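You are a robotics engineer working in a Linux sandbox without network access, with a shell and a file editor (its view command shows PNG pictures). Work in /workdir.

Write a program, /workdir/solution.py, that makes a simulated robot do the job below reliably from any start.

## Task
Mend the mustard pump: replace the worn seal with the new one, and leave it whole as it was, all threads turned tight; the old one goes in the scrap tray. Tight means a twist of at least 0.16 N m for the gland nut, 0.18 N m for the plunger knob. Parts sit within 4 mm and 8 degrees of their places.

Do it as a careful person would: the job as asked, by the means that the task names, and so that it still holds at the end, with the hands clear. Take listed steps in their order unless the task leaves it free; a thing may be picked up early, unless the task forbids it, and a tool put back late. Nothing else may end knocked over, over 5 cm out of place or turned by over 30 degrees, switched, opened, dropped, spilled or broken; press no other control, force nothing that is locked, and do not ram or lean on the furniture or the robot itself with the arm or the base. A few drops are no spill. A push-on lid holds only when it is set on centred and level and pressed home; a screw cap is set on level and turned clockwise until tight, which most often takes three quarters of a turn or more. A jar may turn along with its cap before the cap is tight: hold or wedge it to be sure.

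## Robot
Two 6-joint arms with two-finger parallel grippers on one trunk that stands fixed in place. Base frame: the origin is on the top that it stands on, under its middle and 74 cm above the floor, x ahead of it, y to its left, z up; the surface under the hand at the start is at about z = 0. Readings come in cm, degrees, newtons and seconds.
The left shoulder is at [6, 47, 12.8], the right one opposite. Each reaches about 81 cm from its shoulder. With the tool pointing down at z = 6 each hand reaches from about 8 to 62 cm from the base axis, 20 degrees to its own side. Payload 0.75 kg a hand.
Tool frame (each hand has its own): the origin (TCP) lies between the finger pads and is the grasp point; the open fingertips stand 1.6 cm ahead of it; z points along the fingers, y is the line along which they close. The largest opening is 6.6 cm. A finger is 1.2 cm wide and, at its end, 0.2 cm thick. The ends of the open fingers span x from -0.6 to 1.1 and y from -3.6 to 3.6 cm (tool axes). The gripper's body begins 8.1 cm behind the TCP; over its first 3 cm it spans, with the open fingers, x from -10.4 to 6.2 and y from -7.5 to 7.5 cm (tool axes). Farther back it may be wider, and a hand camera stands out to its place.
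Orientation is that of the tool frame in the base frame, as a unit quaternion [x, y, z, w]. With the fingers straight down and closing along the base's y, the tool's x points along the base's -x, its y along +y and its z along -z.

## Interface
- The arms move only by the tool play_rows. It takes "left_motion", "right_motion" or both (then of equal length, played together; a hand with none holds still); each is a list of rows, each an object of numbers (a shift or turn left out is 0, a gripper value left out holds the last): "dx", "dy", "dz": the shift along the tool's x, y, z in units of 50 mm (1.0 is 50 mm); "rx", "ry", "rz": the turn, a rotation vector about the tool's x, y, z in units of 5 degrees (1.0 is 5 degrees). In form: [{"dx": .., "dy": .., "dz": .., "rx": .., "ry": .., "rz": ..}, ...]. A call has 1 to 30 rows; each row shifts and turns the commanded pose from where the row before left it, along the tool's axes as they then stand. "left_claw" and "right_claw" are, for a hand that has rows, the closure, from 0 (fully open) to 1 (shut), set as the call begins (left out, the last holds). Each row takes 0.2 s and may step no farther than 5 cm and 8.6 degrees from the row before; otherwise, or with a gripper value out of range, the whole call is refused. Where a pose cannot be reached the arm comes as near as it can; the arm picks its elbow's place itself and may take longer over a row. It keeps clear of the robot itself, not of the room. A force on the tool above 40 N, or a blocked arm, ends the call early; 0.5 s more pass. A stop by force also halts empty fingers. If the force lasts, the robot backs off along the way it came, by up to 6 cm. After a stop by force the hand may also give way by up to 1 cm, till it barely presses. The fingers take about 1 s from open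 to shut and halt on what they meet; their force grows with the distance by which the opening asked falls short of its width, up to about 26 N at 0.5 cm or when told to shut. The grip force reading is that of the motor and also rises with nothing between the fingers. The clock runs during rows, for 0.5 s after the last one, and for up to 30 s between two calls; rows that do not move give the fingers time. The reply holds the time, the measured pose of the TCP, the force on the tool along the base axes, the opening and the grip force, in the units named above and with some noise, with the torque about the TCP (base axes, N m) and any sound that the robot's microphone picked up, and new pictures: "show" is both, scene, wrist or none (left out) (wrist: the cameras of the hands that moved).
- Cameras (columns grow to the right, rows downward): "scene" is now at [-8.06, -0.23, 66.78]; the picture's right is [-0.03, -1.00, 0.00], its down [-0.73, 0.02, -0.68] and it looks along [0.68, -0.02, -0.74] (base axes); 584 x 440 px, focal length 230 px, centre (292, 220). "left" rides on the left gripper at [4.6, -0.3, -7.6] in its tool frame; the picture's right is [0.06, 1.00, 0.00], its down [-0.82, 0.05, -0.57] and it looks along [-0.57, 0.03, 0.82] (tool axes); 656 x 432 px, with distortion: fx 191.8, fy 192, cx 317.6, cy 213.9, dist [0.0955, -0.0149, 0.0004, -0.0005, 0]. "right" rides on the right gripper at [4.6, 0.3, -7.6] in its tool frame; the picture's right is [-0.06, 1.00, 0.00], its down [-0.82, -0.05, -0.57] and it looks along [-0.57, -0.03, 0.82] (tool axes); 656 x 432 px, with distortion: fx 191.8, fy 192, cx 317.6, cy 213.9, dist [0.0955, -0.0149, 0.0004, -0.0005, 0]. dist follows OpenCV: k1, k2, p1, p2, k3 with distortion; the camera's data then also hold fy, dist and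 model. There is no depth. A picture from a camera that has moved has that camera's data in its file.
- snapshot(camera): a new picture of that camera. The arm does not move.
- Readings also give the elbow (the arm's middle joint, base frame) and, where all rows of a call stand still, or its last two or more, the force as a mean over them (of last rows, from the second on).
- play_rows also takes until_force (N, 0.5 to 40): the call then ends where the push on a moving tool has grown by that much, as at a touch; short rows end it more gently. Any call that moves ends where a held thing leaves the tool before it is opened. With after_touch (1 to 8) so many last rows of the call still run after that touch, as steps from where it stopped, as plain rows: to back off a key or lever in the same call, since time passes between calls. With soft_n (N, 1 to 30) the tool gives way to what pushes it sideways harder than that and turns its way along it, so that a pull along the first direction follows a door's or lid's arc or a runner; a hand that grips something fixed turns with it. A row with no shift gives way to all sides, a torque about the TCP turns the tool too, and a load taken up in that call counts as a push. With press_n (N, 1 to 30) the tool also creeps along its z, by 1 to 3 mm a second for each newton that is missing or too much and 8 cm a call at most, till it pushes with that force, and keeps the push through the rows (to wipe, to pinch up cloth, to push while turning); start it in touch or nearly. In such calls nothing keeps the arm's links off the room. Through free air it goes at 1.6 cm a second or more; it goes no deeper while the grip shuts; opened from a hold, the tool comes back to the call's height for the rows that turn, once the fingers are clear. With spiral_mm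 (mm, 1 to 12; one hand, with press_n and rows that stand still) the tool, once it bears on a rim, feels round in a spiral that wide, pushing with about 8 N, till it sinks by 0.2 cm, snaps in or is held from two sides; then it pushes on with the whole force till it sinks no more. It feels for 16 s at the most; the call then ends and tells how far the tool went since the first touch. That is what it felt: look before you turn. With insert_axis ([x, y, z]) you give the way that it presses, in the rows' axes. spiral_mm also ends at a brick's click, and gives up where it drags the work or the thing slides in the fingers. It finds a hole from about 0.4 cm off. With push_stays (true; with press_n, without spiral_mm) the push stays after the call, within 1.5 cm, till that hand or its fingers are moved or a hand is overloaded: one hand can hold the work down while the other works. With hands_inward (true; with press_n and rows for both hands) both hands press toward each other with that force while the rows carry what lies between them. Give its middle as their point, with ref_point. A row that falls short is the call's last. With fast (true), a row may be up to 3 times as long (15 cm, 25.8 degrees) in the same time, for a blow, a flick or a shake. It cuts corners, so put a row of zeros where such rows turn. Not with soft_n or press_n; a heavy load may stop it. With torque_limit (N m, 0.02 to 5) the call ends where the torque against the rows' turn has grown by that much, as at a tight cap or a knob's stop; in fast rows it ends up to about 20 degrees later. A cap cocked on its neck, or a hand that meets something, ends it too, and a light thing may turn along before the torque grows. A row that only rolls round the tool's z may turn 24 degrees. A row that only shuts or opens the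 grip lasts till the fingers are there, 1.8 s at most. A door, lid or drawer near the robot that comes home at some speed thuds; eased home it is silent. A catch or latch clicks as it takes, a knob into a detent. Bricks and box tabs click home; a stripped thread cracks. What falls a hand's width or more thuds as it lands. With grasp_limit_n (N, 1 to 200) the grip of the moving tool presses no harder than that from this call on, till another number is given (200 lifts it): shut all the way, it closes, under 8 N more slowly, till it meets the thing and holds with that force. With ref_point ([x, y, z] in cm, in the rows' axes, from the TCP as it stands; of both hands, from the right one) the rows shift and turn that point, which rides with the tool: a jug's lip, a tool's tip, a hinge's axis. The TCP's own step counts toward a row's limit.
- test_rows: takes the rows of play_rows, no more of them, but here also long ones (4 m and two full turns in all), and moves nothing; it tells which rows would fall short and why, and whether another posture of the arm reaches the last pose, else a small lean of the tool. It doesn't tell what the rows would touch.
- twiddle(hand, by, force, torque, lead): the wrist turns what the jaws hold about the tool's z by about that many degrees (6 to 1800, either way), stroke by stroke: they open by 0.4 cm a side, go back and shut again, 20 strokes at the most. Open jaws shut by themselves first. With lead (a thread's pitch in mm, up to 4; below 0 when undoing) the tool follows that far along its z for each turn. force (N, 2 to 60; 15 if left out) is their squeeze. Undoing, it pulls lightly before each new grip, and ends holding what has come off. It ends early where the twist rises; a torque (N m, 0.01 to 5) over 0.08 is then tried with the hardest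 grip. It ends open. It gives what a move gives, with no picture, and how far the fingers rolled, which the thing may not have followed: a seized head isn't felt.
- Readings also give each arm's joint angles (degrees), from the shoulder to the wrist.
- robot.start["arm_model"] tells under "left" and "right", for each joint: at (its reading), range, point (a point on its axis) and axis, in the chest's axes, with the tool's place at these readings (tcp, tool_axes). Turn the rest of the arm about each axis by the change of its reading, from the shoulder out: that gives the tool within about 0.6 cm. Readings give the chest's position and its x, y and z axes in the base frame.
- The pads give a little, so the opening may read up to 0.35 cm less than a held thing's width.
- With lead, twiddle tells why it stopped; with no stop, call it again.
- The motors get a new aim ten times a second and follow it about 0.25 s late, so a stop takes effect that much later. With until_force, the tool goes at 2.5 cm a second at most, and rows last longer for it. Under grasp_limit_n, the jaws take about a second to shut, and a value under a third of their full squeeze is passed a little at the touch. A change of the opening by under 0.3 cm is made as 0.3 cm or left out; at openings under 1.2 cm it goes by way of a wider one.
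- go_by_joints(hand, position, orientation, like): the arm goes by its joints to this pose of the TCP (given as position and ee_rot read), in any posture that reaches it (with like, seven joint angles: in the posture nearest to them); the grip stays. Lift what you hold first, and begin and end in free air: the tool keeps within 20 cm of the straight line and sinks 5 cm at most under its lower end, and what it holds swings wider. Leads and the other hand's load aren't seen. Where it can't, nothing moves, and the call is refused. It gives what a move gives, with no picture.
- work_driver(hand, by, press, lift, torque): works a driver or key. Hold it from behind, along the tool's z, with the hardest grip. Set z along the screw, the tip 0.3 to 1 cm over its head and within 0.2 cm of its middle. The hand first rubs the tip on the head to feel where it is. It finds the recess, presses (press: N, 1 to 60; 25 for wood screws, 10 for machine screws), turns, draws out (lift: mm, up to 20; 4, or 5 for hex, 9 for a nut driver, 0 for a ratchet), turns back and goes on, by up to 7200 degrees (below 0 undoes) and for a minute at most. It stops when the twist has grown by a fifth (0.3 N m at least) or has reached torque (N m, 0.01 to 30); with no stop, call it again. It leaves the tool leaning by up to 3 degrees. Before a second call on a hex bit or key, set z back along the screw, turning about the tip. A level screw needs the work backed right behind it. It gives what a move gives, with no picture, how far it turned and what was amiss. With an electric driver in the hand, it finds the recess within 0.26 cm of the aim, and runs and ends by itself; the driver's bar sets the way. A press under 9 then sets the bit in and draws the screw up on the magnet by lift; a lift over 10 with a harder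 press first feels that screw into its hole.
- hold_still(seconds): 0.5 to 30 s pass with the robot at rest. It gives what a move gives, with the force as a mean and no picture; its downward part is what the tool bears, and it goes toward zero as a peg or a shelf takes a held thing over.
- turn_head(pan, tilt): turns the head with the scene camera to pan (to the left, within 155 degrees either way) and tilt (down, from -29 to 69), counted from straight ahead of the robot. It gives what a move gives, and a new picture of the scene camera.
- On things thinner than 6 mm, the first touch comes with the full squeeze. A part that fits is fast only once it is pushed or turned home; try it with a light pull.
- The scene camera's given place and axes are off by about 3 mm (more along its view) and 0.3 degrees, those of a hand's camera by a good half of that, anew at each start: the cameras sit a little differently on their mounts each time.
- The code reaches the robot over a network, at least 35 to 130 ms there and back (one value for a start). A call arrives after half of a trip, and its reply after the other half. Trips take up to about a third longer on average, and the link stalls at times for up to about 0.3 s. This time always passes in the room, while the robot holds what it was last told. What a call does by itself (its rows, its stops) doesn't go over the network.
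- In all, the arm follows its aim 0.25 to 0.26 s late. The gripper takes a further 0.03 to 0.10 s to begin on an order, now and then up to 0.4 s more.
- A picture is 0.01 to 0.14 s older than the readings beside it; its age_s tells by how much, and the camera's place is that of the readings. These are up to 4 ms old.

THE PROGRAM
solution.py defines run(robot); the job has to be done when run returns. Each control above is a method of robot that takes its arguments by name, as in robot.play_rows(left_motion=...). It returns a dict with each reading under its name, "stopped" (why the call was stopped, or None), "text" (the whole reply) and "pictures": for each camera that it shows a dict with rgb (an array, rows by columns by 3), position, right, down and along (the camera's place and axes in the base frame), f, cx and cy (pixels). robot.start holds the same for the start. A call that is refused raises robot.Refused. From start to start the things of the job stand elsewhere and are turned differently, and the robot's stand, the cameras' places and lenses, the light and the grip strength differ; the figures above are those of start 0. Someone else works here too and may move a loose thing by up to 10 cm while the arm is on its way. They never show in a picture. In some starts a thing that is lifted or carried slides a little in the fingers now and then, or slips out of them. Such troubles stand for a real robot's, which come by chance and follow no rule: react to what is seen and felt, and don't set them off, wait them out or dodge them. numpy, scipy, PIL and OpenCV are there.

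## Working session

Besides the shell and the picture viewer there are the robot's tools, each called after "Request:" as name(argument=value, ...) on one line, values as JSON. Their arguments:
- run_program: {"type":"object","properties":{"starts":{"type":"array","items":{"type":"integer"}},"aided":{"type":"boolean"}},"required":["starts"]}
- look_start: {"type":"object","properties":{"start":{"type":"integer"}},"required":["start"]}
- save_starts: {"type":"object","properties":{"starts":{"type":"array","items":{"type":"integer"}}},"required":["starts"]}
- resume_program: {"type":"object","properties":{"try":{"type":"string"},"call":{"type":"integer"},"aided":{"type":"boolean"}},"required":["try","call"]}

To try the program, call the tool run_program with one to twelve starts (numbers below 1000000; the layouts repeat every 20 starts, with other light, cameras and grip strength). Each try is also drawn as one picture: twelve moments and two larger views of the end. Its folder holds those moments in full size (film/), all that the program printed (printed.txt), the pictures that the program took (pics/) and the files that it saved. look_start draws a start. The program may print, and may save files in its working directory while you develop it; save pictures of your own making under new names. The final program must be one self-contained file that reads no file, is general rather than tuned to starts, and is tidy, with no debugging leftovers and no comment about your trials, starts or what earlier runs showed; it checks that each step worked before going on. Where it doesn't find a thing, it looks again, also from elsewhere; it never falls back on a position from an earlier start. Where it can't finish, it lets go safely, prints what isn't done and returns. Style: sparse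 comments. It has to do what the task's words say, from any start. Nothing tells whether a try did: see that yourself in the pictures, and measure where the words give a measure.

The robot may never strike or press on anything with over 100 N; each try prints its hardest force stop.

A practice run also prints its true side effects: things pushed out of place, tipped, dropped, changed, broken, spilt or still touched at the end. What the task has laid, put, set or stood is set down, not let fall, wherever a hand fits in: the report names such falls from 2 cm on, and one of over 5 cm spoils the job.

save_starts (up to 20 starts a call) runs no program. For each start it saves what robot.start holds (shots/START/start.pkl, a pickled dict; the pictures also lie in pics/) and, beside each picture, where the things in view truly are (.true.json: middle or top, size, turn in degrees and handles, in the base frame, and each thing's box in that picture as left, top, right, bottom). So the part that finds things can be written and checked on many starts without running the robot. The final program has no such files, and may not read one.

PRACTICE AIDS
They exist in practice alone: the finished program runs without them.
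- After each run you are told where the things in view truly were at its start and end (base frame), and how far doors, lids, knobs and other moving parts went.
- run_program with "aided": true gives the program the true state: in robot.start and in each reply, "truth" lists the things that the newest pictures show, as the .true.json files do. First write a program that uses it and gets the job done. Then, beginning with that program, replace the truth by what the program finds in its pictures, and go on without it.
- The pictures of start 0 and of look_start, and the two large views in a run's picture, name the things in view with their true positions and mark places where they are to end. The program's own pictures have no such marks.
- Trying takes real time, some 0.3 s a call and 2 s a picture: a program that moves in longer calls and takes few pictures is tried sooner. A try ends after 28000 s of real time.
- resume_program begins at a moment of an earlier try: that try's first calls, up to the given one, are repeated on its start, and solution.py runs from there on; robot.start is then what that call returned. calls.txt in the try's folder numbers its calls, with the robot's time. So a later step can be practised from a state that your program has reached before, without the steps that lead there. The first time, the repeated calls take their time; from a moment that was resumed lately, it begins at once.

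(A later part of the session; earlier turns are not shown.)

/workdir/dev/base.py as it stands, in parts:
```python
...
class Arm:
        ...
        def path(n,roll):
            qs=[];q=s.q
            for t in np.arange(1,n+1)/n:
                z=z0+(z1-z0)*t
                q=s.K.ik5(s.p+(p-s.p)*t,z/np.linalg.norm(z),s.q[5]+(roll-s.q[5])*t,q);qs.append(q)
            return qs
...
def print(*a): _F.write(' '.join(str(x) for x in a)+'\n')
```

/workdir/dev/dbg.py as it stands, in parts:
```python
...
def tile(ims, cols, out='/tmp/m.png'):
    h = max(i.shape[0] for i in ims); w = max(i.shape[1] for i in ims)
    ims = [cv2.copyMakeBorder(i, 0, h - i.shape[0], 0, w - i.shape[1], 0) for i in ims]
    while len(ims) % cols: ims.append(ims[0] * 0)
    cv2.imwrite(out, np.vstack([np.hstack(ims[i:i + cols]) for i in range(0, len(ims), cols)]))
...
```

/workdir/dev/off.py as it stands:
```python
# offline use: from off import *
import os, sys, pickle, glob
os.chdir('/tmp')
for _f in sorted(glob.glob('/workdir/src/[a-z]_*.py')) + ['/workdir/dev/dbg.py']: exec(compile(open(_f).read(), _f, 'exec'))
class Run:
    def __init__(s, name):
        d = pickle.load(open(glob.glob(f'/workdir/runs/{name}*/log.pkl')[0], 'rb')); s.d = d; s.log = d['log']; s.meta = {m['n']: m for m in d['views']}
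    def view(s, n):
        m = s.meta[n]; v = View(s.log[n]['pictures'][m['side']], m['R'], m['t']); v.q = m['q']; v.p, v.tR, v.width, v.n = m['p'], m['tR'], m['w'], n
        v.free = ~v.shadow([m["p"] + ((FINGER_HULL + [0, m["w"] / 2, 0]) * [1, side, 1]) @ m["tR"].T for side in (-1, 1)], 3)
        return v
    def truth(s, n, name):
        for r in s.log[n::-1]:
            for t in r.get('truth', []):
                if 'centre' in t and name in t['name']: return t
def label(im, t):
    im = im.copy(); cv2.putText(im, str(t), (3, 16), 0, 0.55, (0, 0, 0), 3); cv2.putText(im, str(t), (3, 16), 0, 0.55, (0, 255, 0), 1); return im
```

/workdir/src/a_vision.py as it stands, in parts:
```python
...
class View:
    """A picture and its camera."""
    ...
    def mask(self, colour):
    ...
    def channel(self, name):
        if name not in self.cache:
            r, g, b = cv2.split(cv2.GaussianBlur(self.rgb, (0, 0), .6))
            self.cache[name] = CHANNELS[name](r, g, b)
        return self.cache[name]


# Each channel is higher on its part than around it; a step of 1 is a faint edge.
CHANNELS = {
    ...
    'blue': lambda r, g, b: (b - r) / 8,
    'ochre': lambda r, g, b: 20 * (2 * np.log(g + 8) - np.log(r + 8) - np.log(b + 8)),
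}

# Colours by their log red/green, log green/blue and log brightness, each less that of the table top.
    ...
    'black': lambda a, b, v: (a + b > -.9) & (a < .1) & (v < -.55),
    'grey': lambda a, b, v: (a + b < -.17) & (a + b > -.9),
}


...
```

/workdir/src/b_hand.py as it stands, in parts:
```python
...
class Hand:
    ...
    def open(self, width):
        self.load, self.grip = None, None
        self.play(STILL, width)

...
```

View /workdir/start0/pics/000_scene.png

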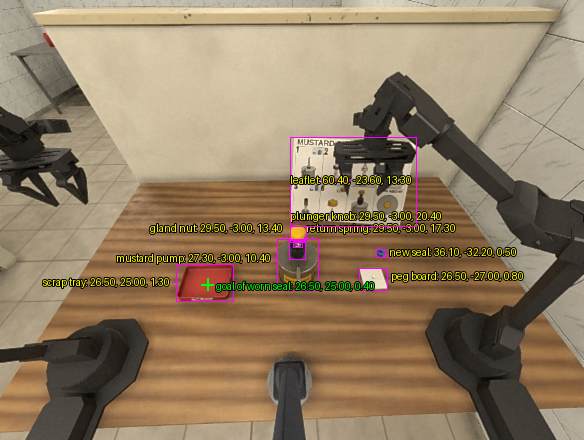

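View /tmp/m27.png

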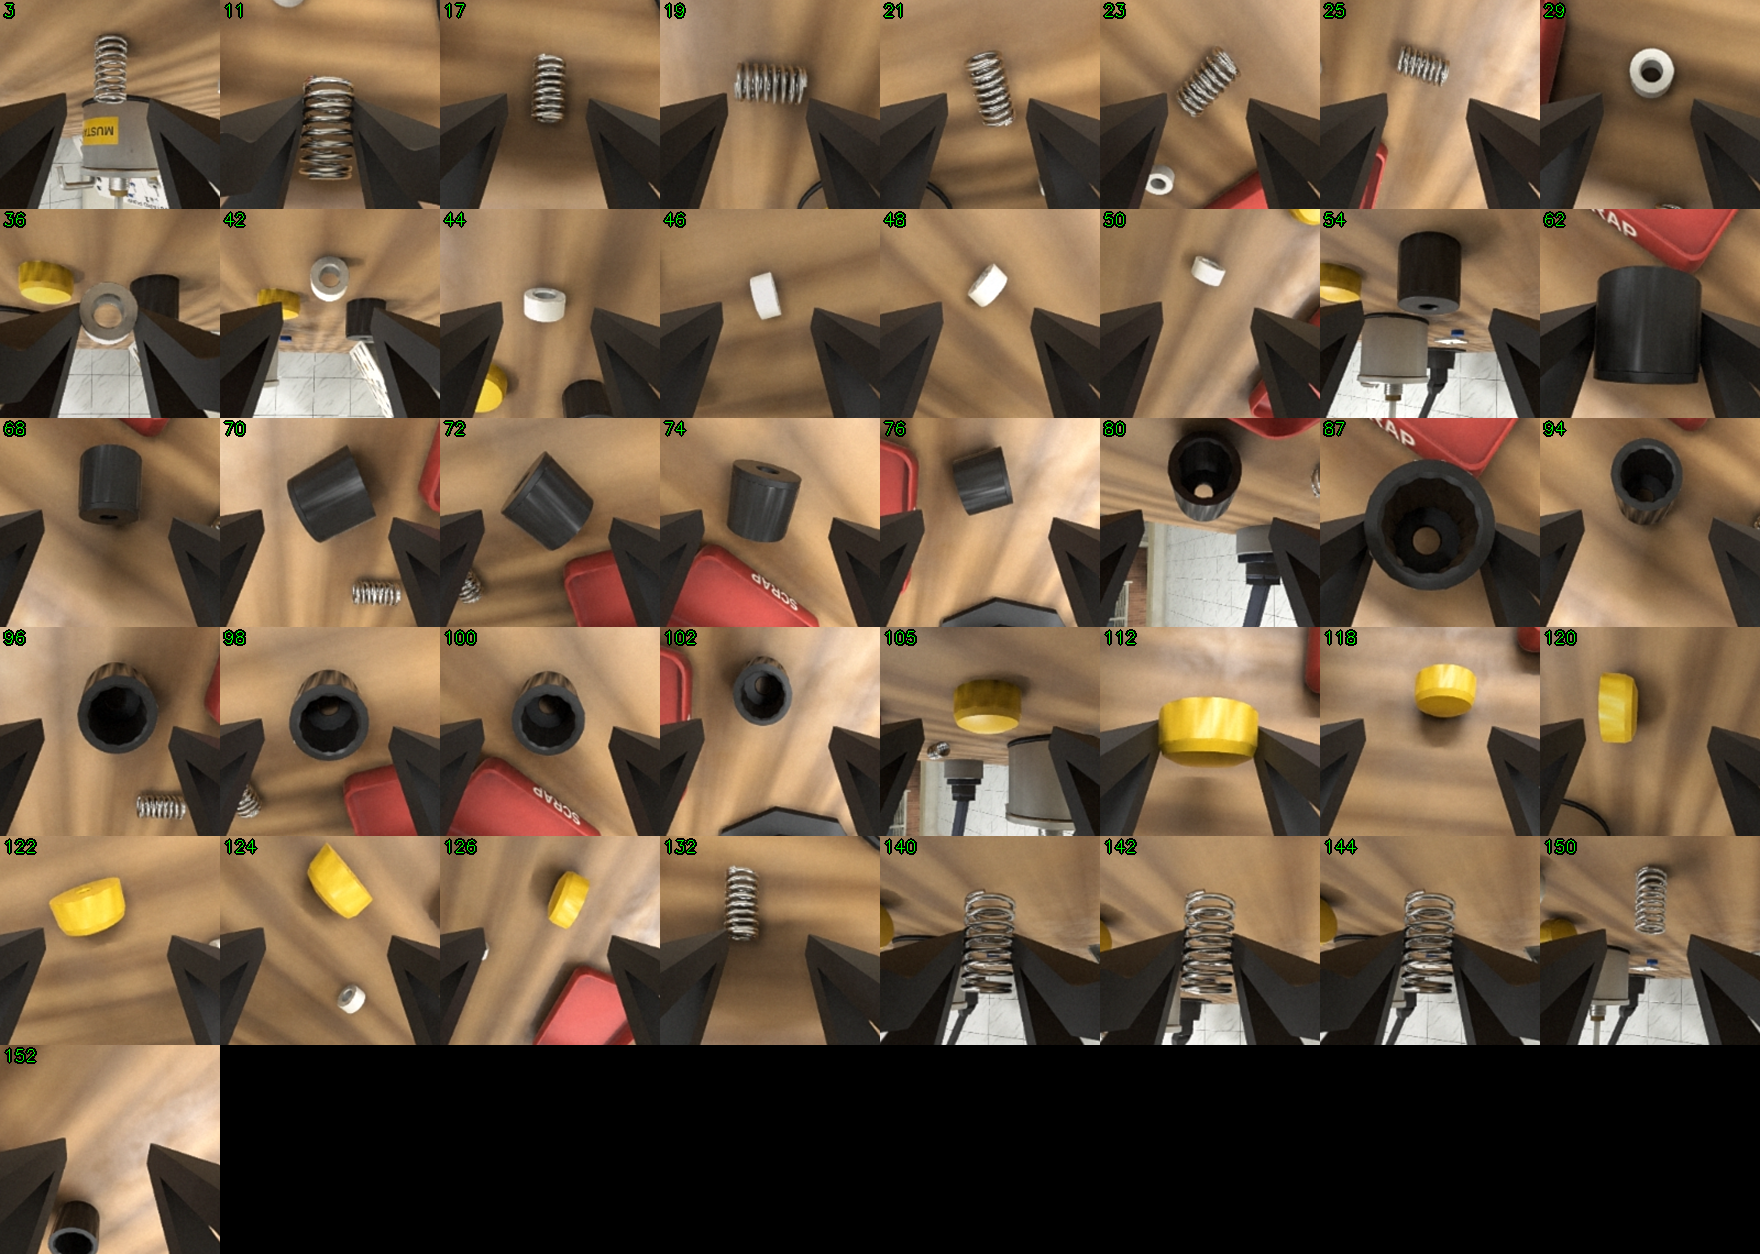

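View /tmp/m26.png

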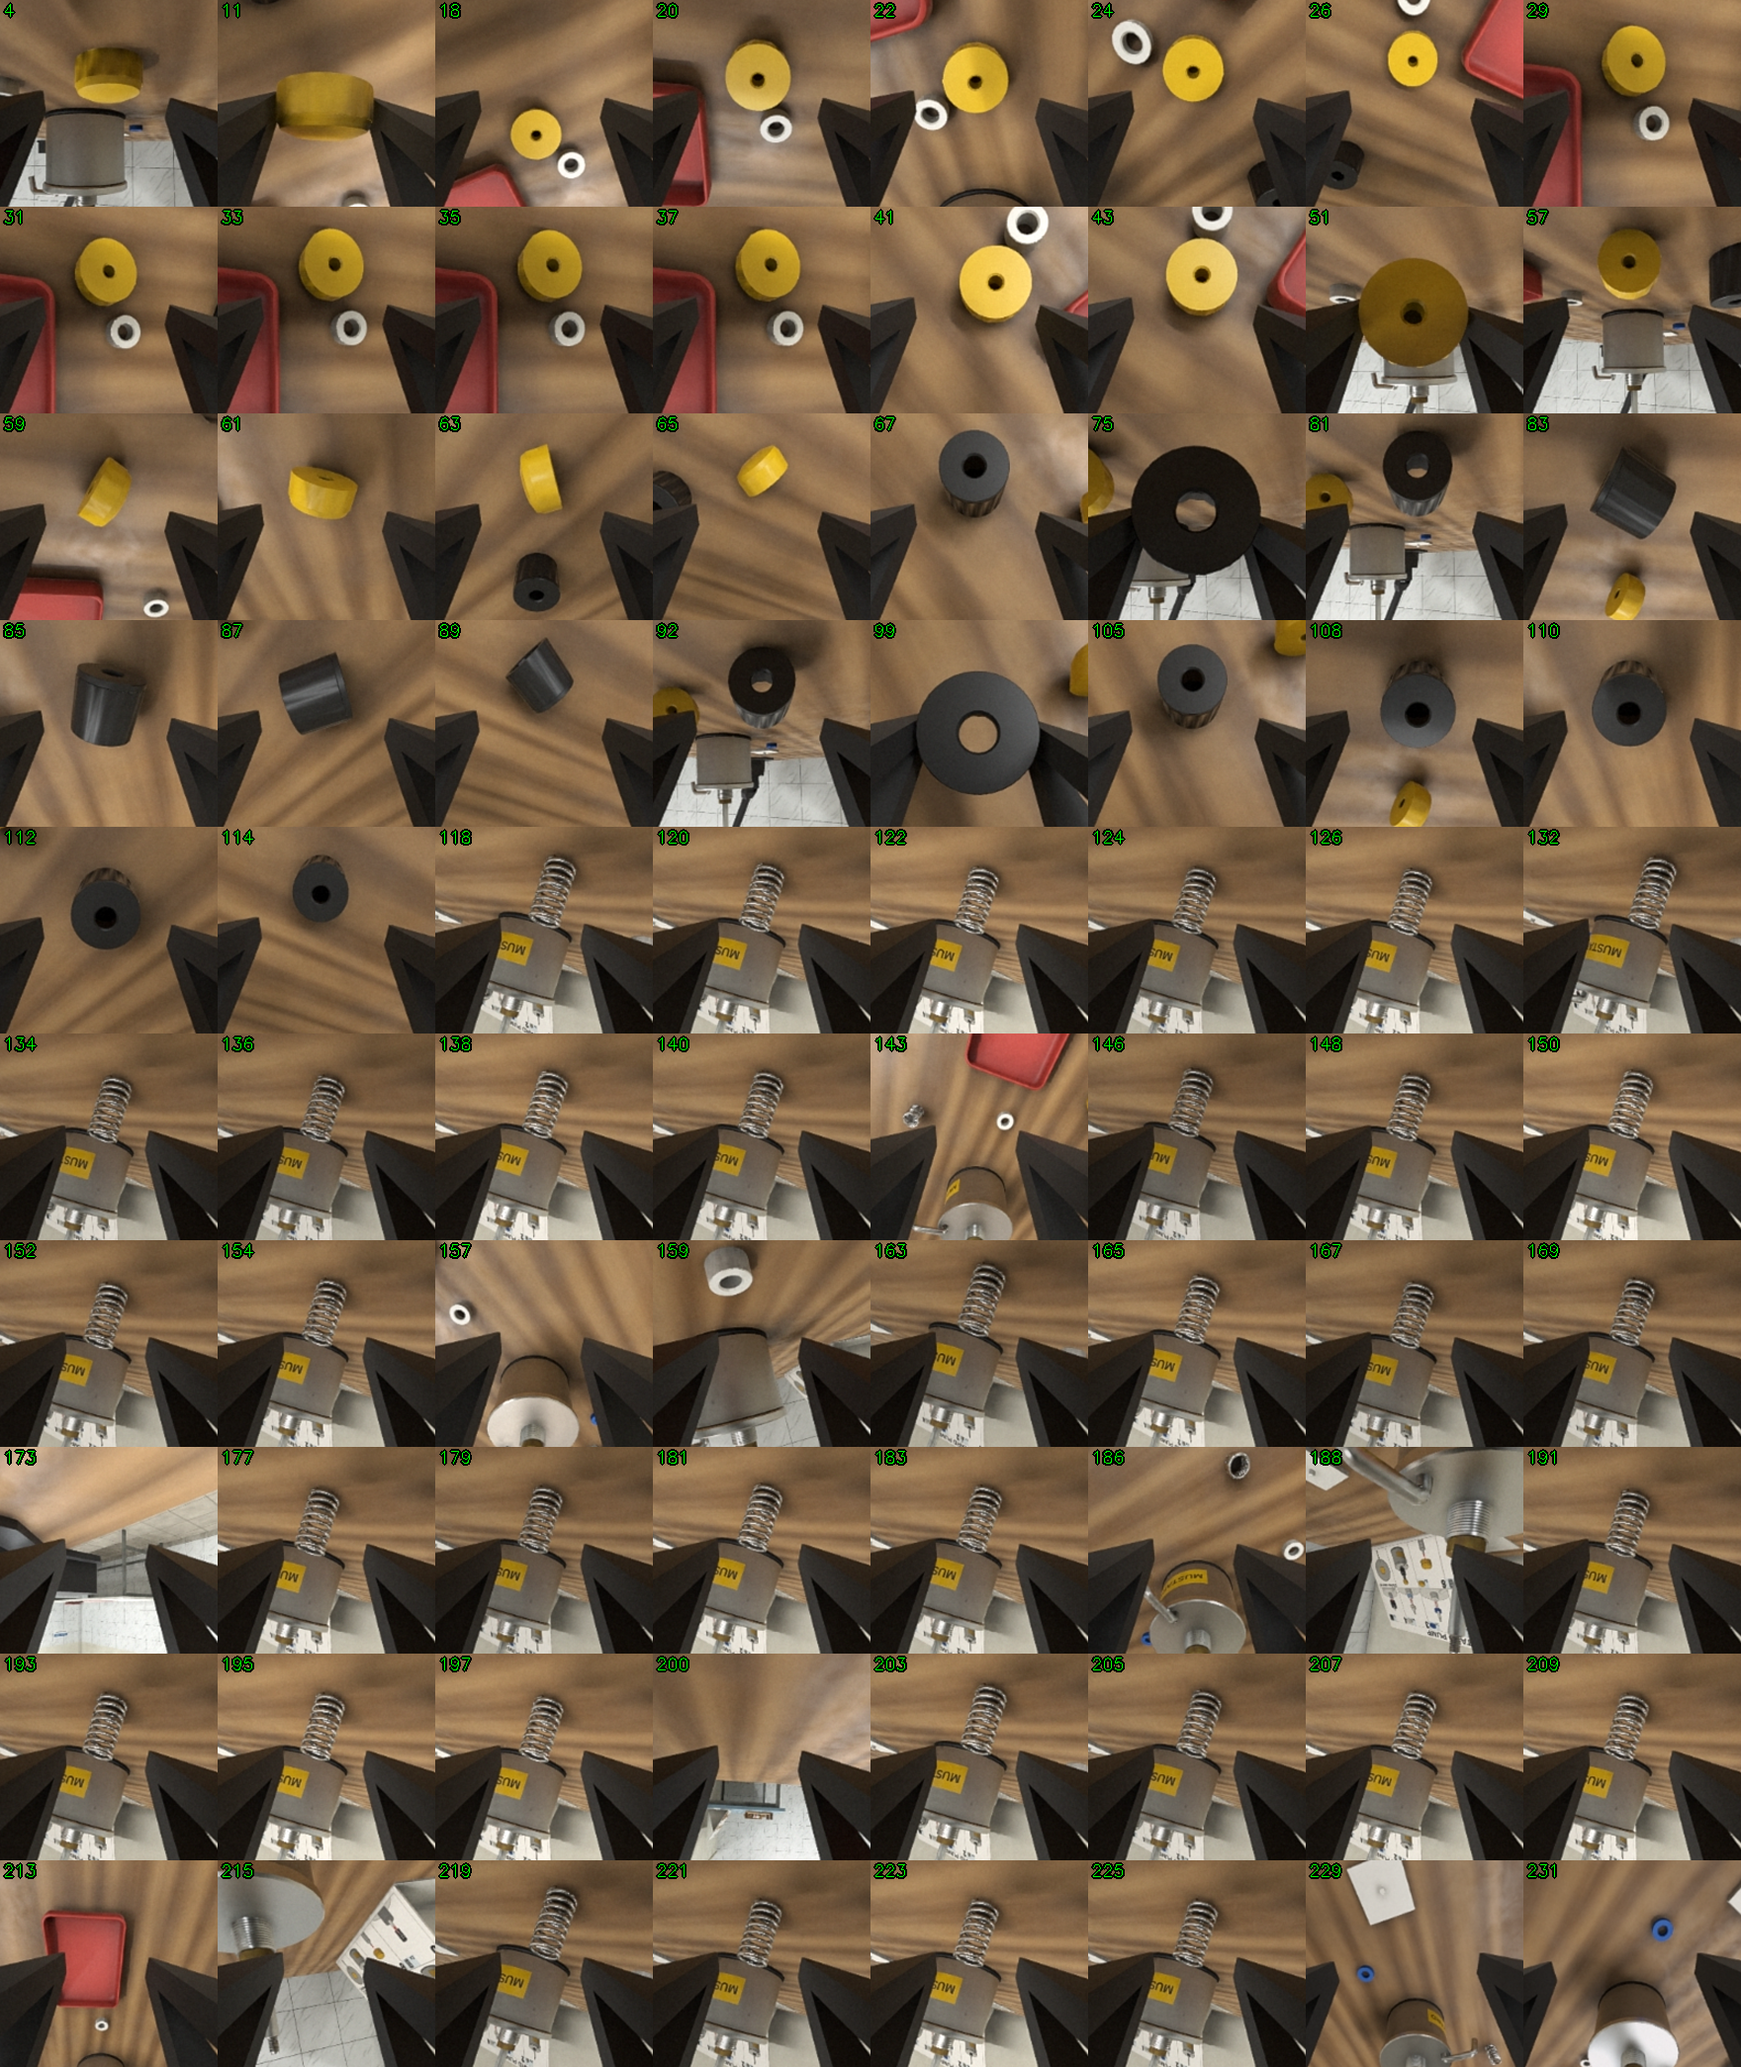

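```bash
cd /workdir && python - <<'E'
import re
p='src/a_vision.py'; s=open(p).read()
s=s.replace('''# Each channel is higher on its part''','''def texture(level):
    """High where fine bright and dark lines lie close together."""
    fine, wide = (cv2.getStructuringElement(cv2.MORPH_ELLIPSE, (n, n)) for n in (5, 9))
    ripple = cv2.morphologyEx(level, cv2.MORPH_CLOSE, fine) - cv2.morphologyEx(level, cv2.MORPH_OPEN, fine)
    return cv2.morphologyEx(np.minimum(ripple, .3), cv2.MORPH_CLOSE, wide)


# Each channel is higher on its part''')
s=s.replace('''    'ochre': lambda r, g, b: 20 * (2 * np.log(g + 8) - np.log(r + 8) - np.log(b + 8)),
''','''    'ochre': lambda r, g, b: 20 * (2 * np.log(g + 8) - np.log(r + 8) - np.log(b + 8)),
    'coil': lambda r, g, b: 16 * texture(np.log((r + g + b) / 3 + 25)),
''')
s=s.replace('''    'grey': lambda a, b, v: (a + b < -.17) & (a + b > -.9),
''','''    'grey': lambda a, b, v: (a + b < -.17) & (a + b > -.9),
    'coil': lambda a, b, v: (texture(v) > .14) & (a < .15) & (b < .15),
''')
open(p,'w').write(s)
E
cat > /tmp/s1.py <<'E'
import sys; sys.path.insert(0,'/workdir/dev')
from off import *
r=Run('027'); r2=Run('023'); r3=Run('026')
ims=[]
for R,n in [(r,3),(r,11),(r,17),(r,23),(r,25),(r,132),(r,140),(r,150),(r2,99),(r2,105),(r2,365),(r2,372),(r3,118),(r3,143),(r3,186),(r,70)]:
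    v=R.view(n); c=v.channel('coil'); m=v.mask('coil')
    a=v.rgb.astype(np.uint8)[80:290,220:420,::-1]; b=cv2.cvtColor(np.clip(c*50,0,255).astype(np.uint8)[80:290,220:420],8); d=cv2.cvtColor((m*255).astype(np.uint8)[80:290,220:420],8)
    ims.append(label(np.hstack([a,b,d]),n))
tile(ims,3)
# scene views
out=[]
for R in (r,r3):
    for i,l in enumerate(R.log):
        if i and 'scene' in l.get('pictures',{}):
            v=View(l['pictures']['scene']); out.append(label(np.hstack([v.rgb.astype(np.uint8)[...,::-1],cv2.cvtColor((v.mask('coil')*255).astype(np.uint8),8),cv2.cvtColor((v.mask('grey')*255).astype(np.uint8),8)]),i))
print(len(out)); tile(out[:3],1,'/tmp/m2.png')
E
python /tmp/s1.py
```

```text
3
```

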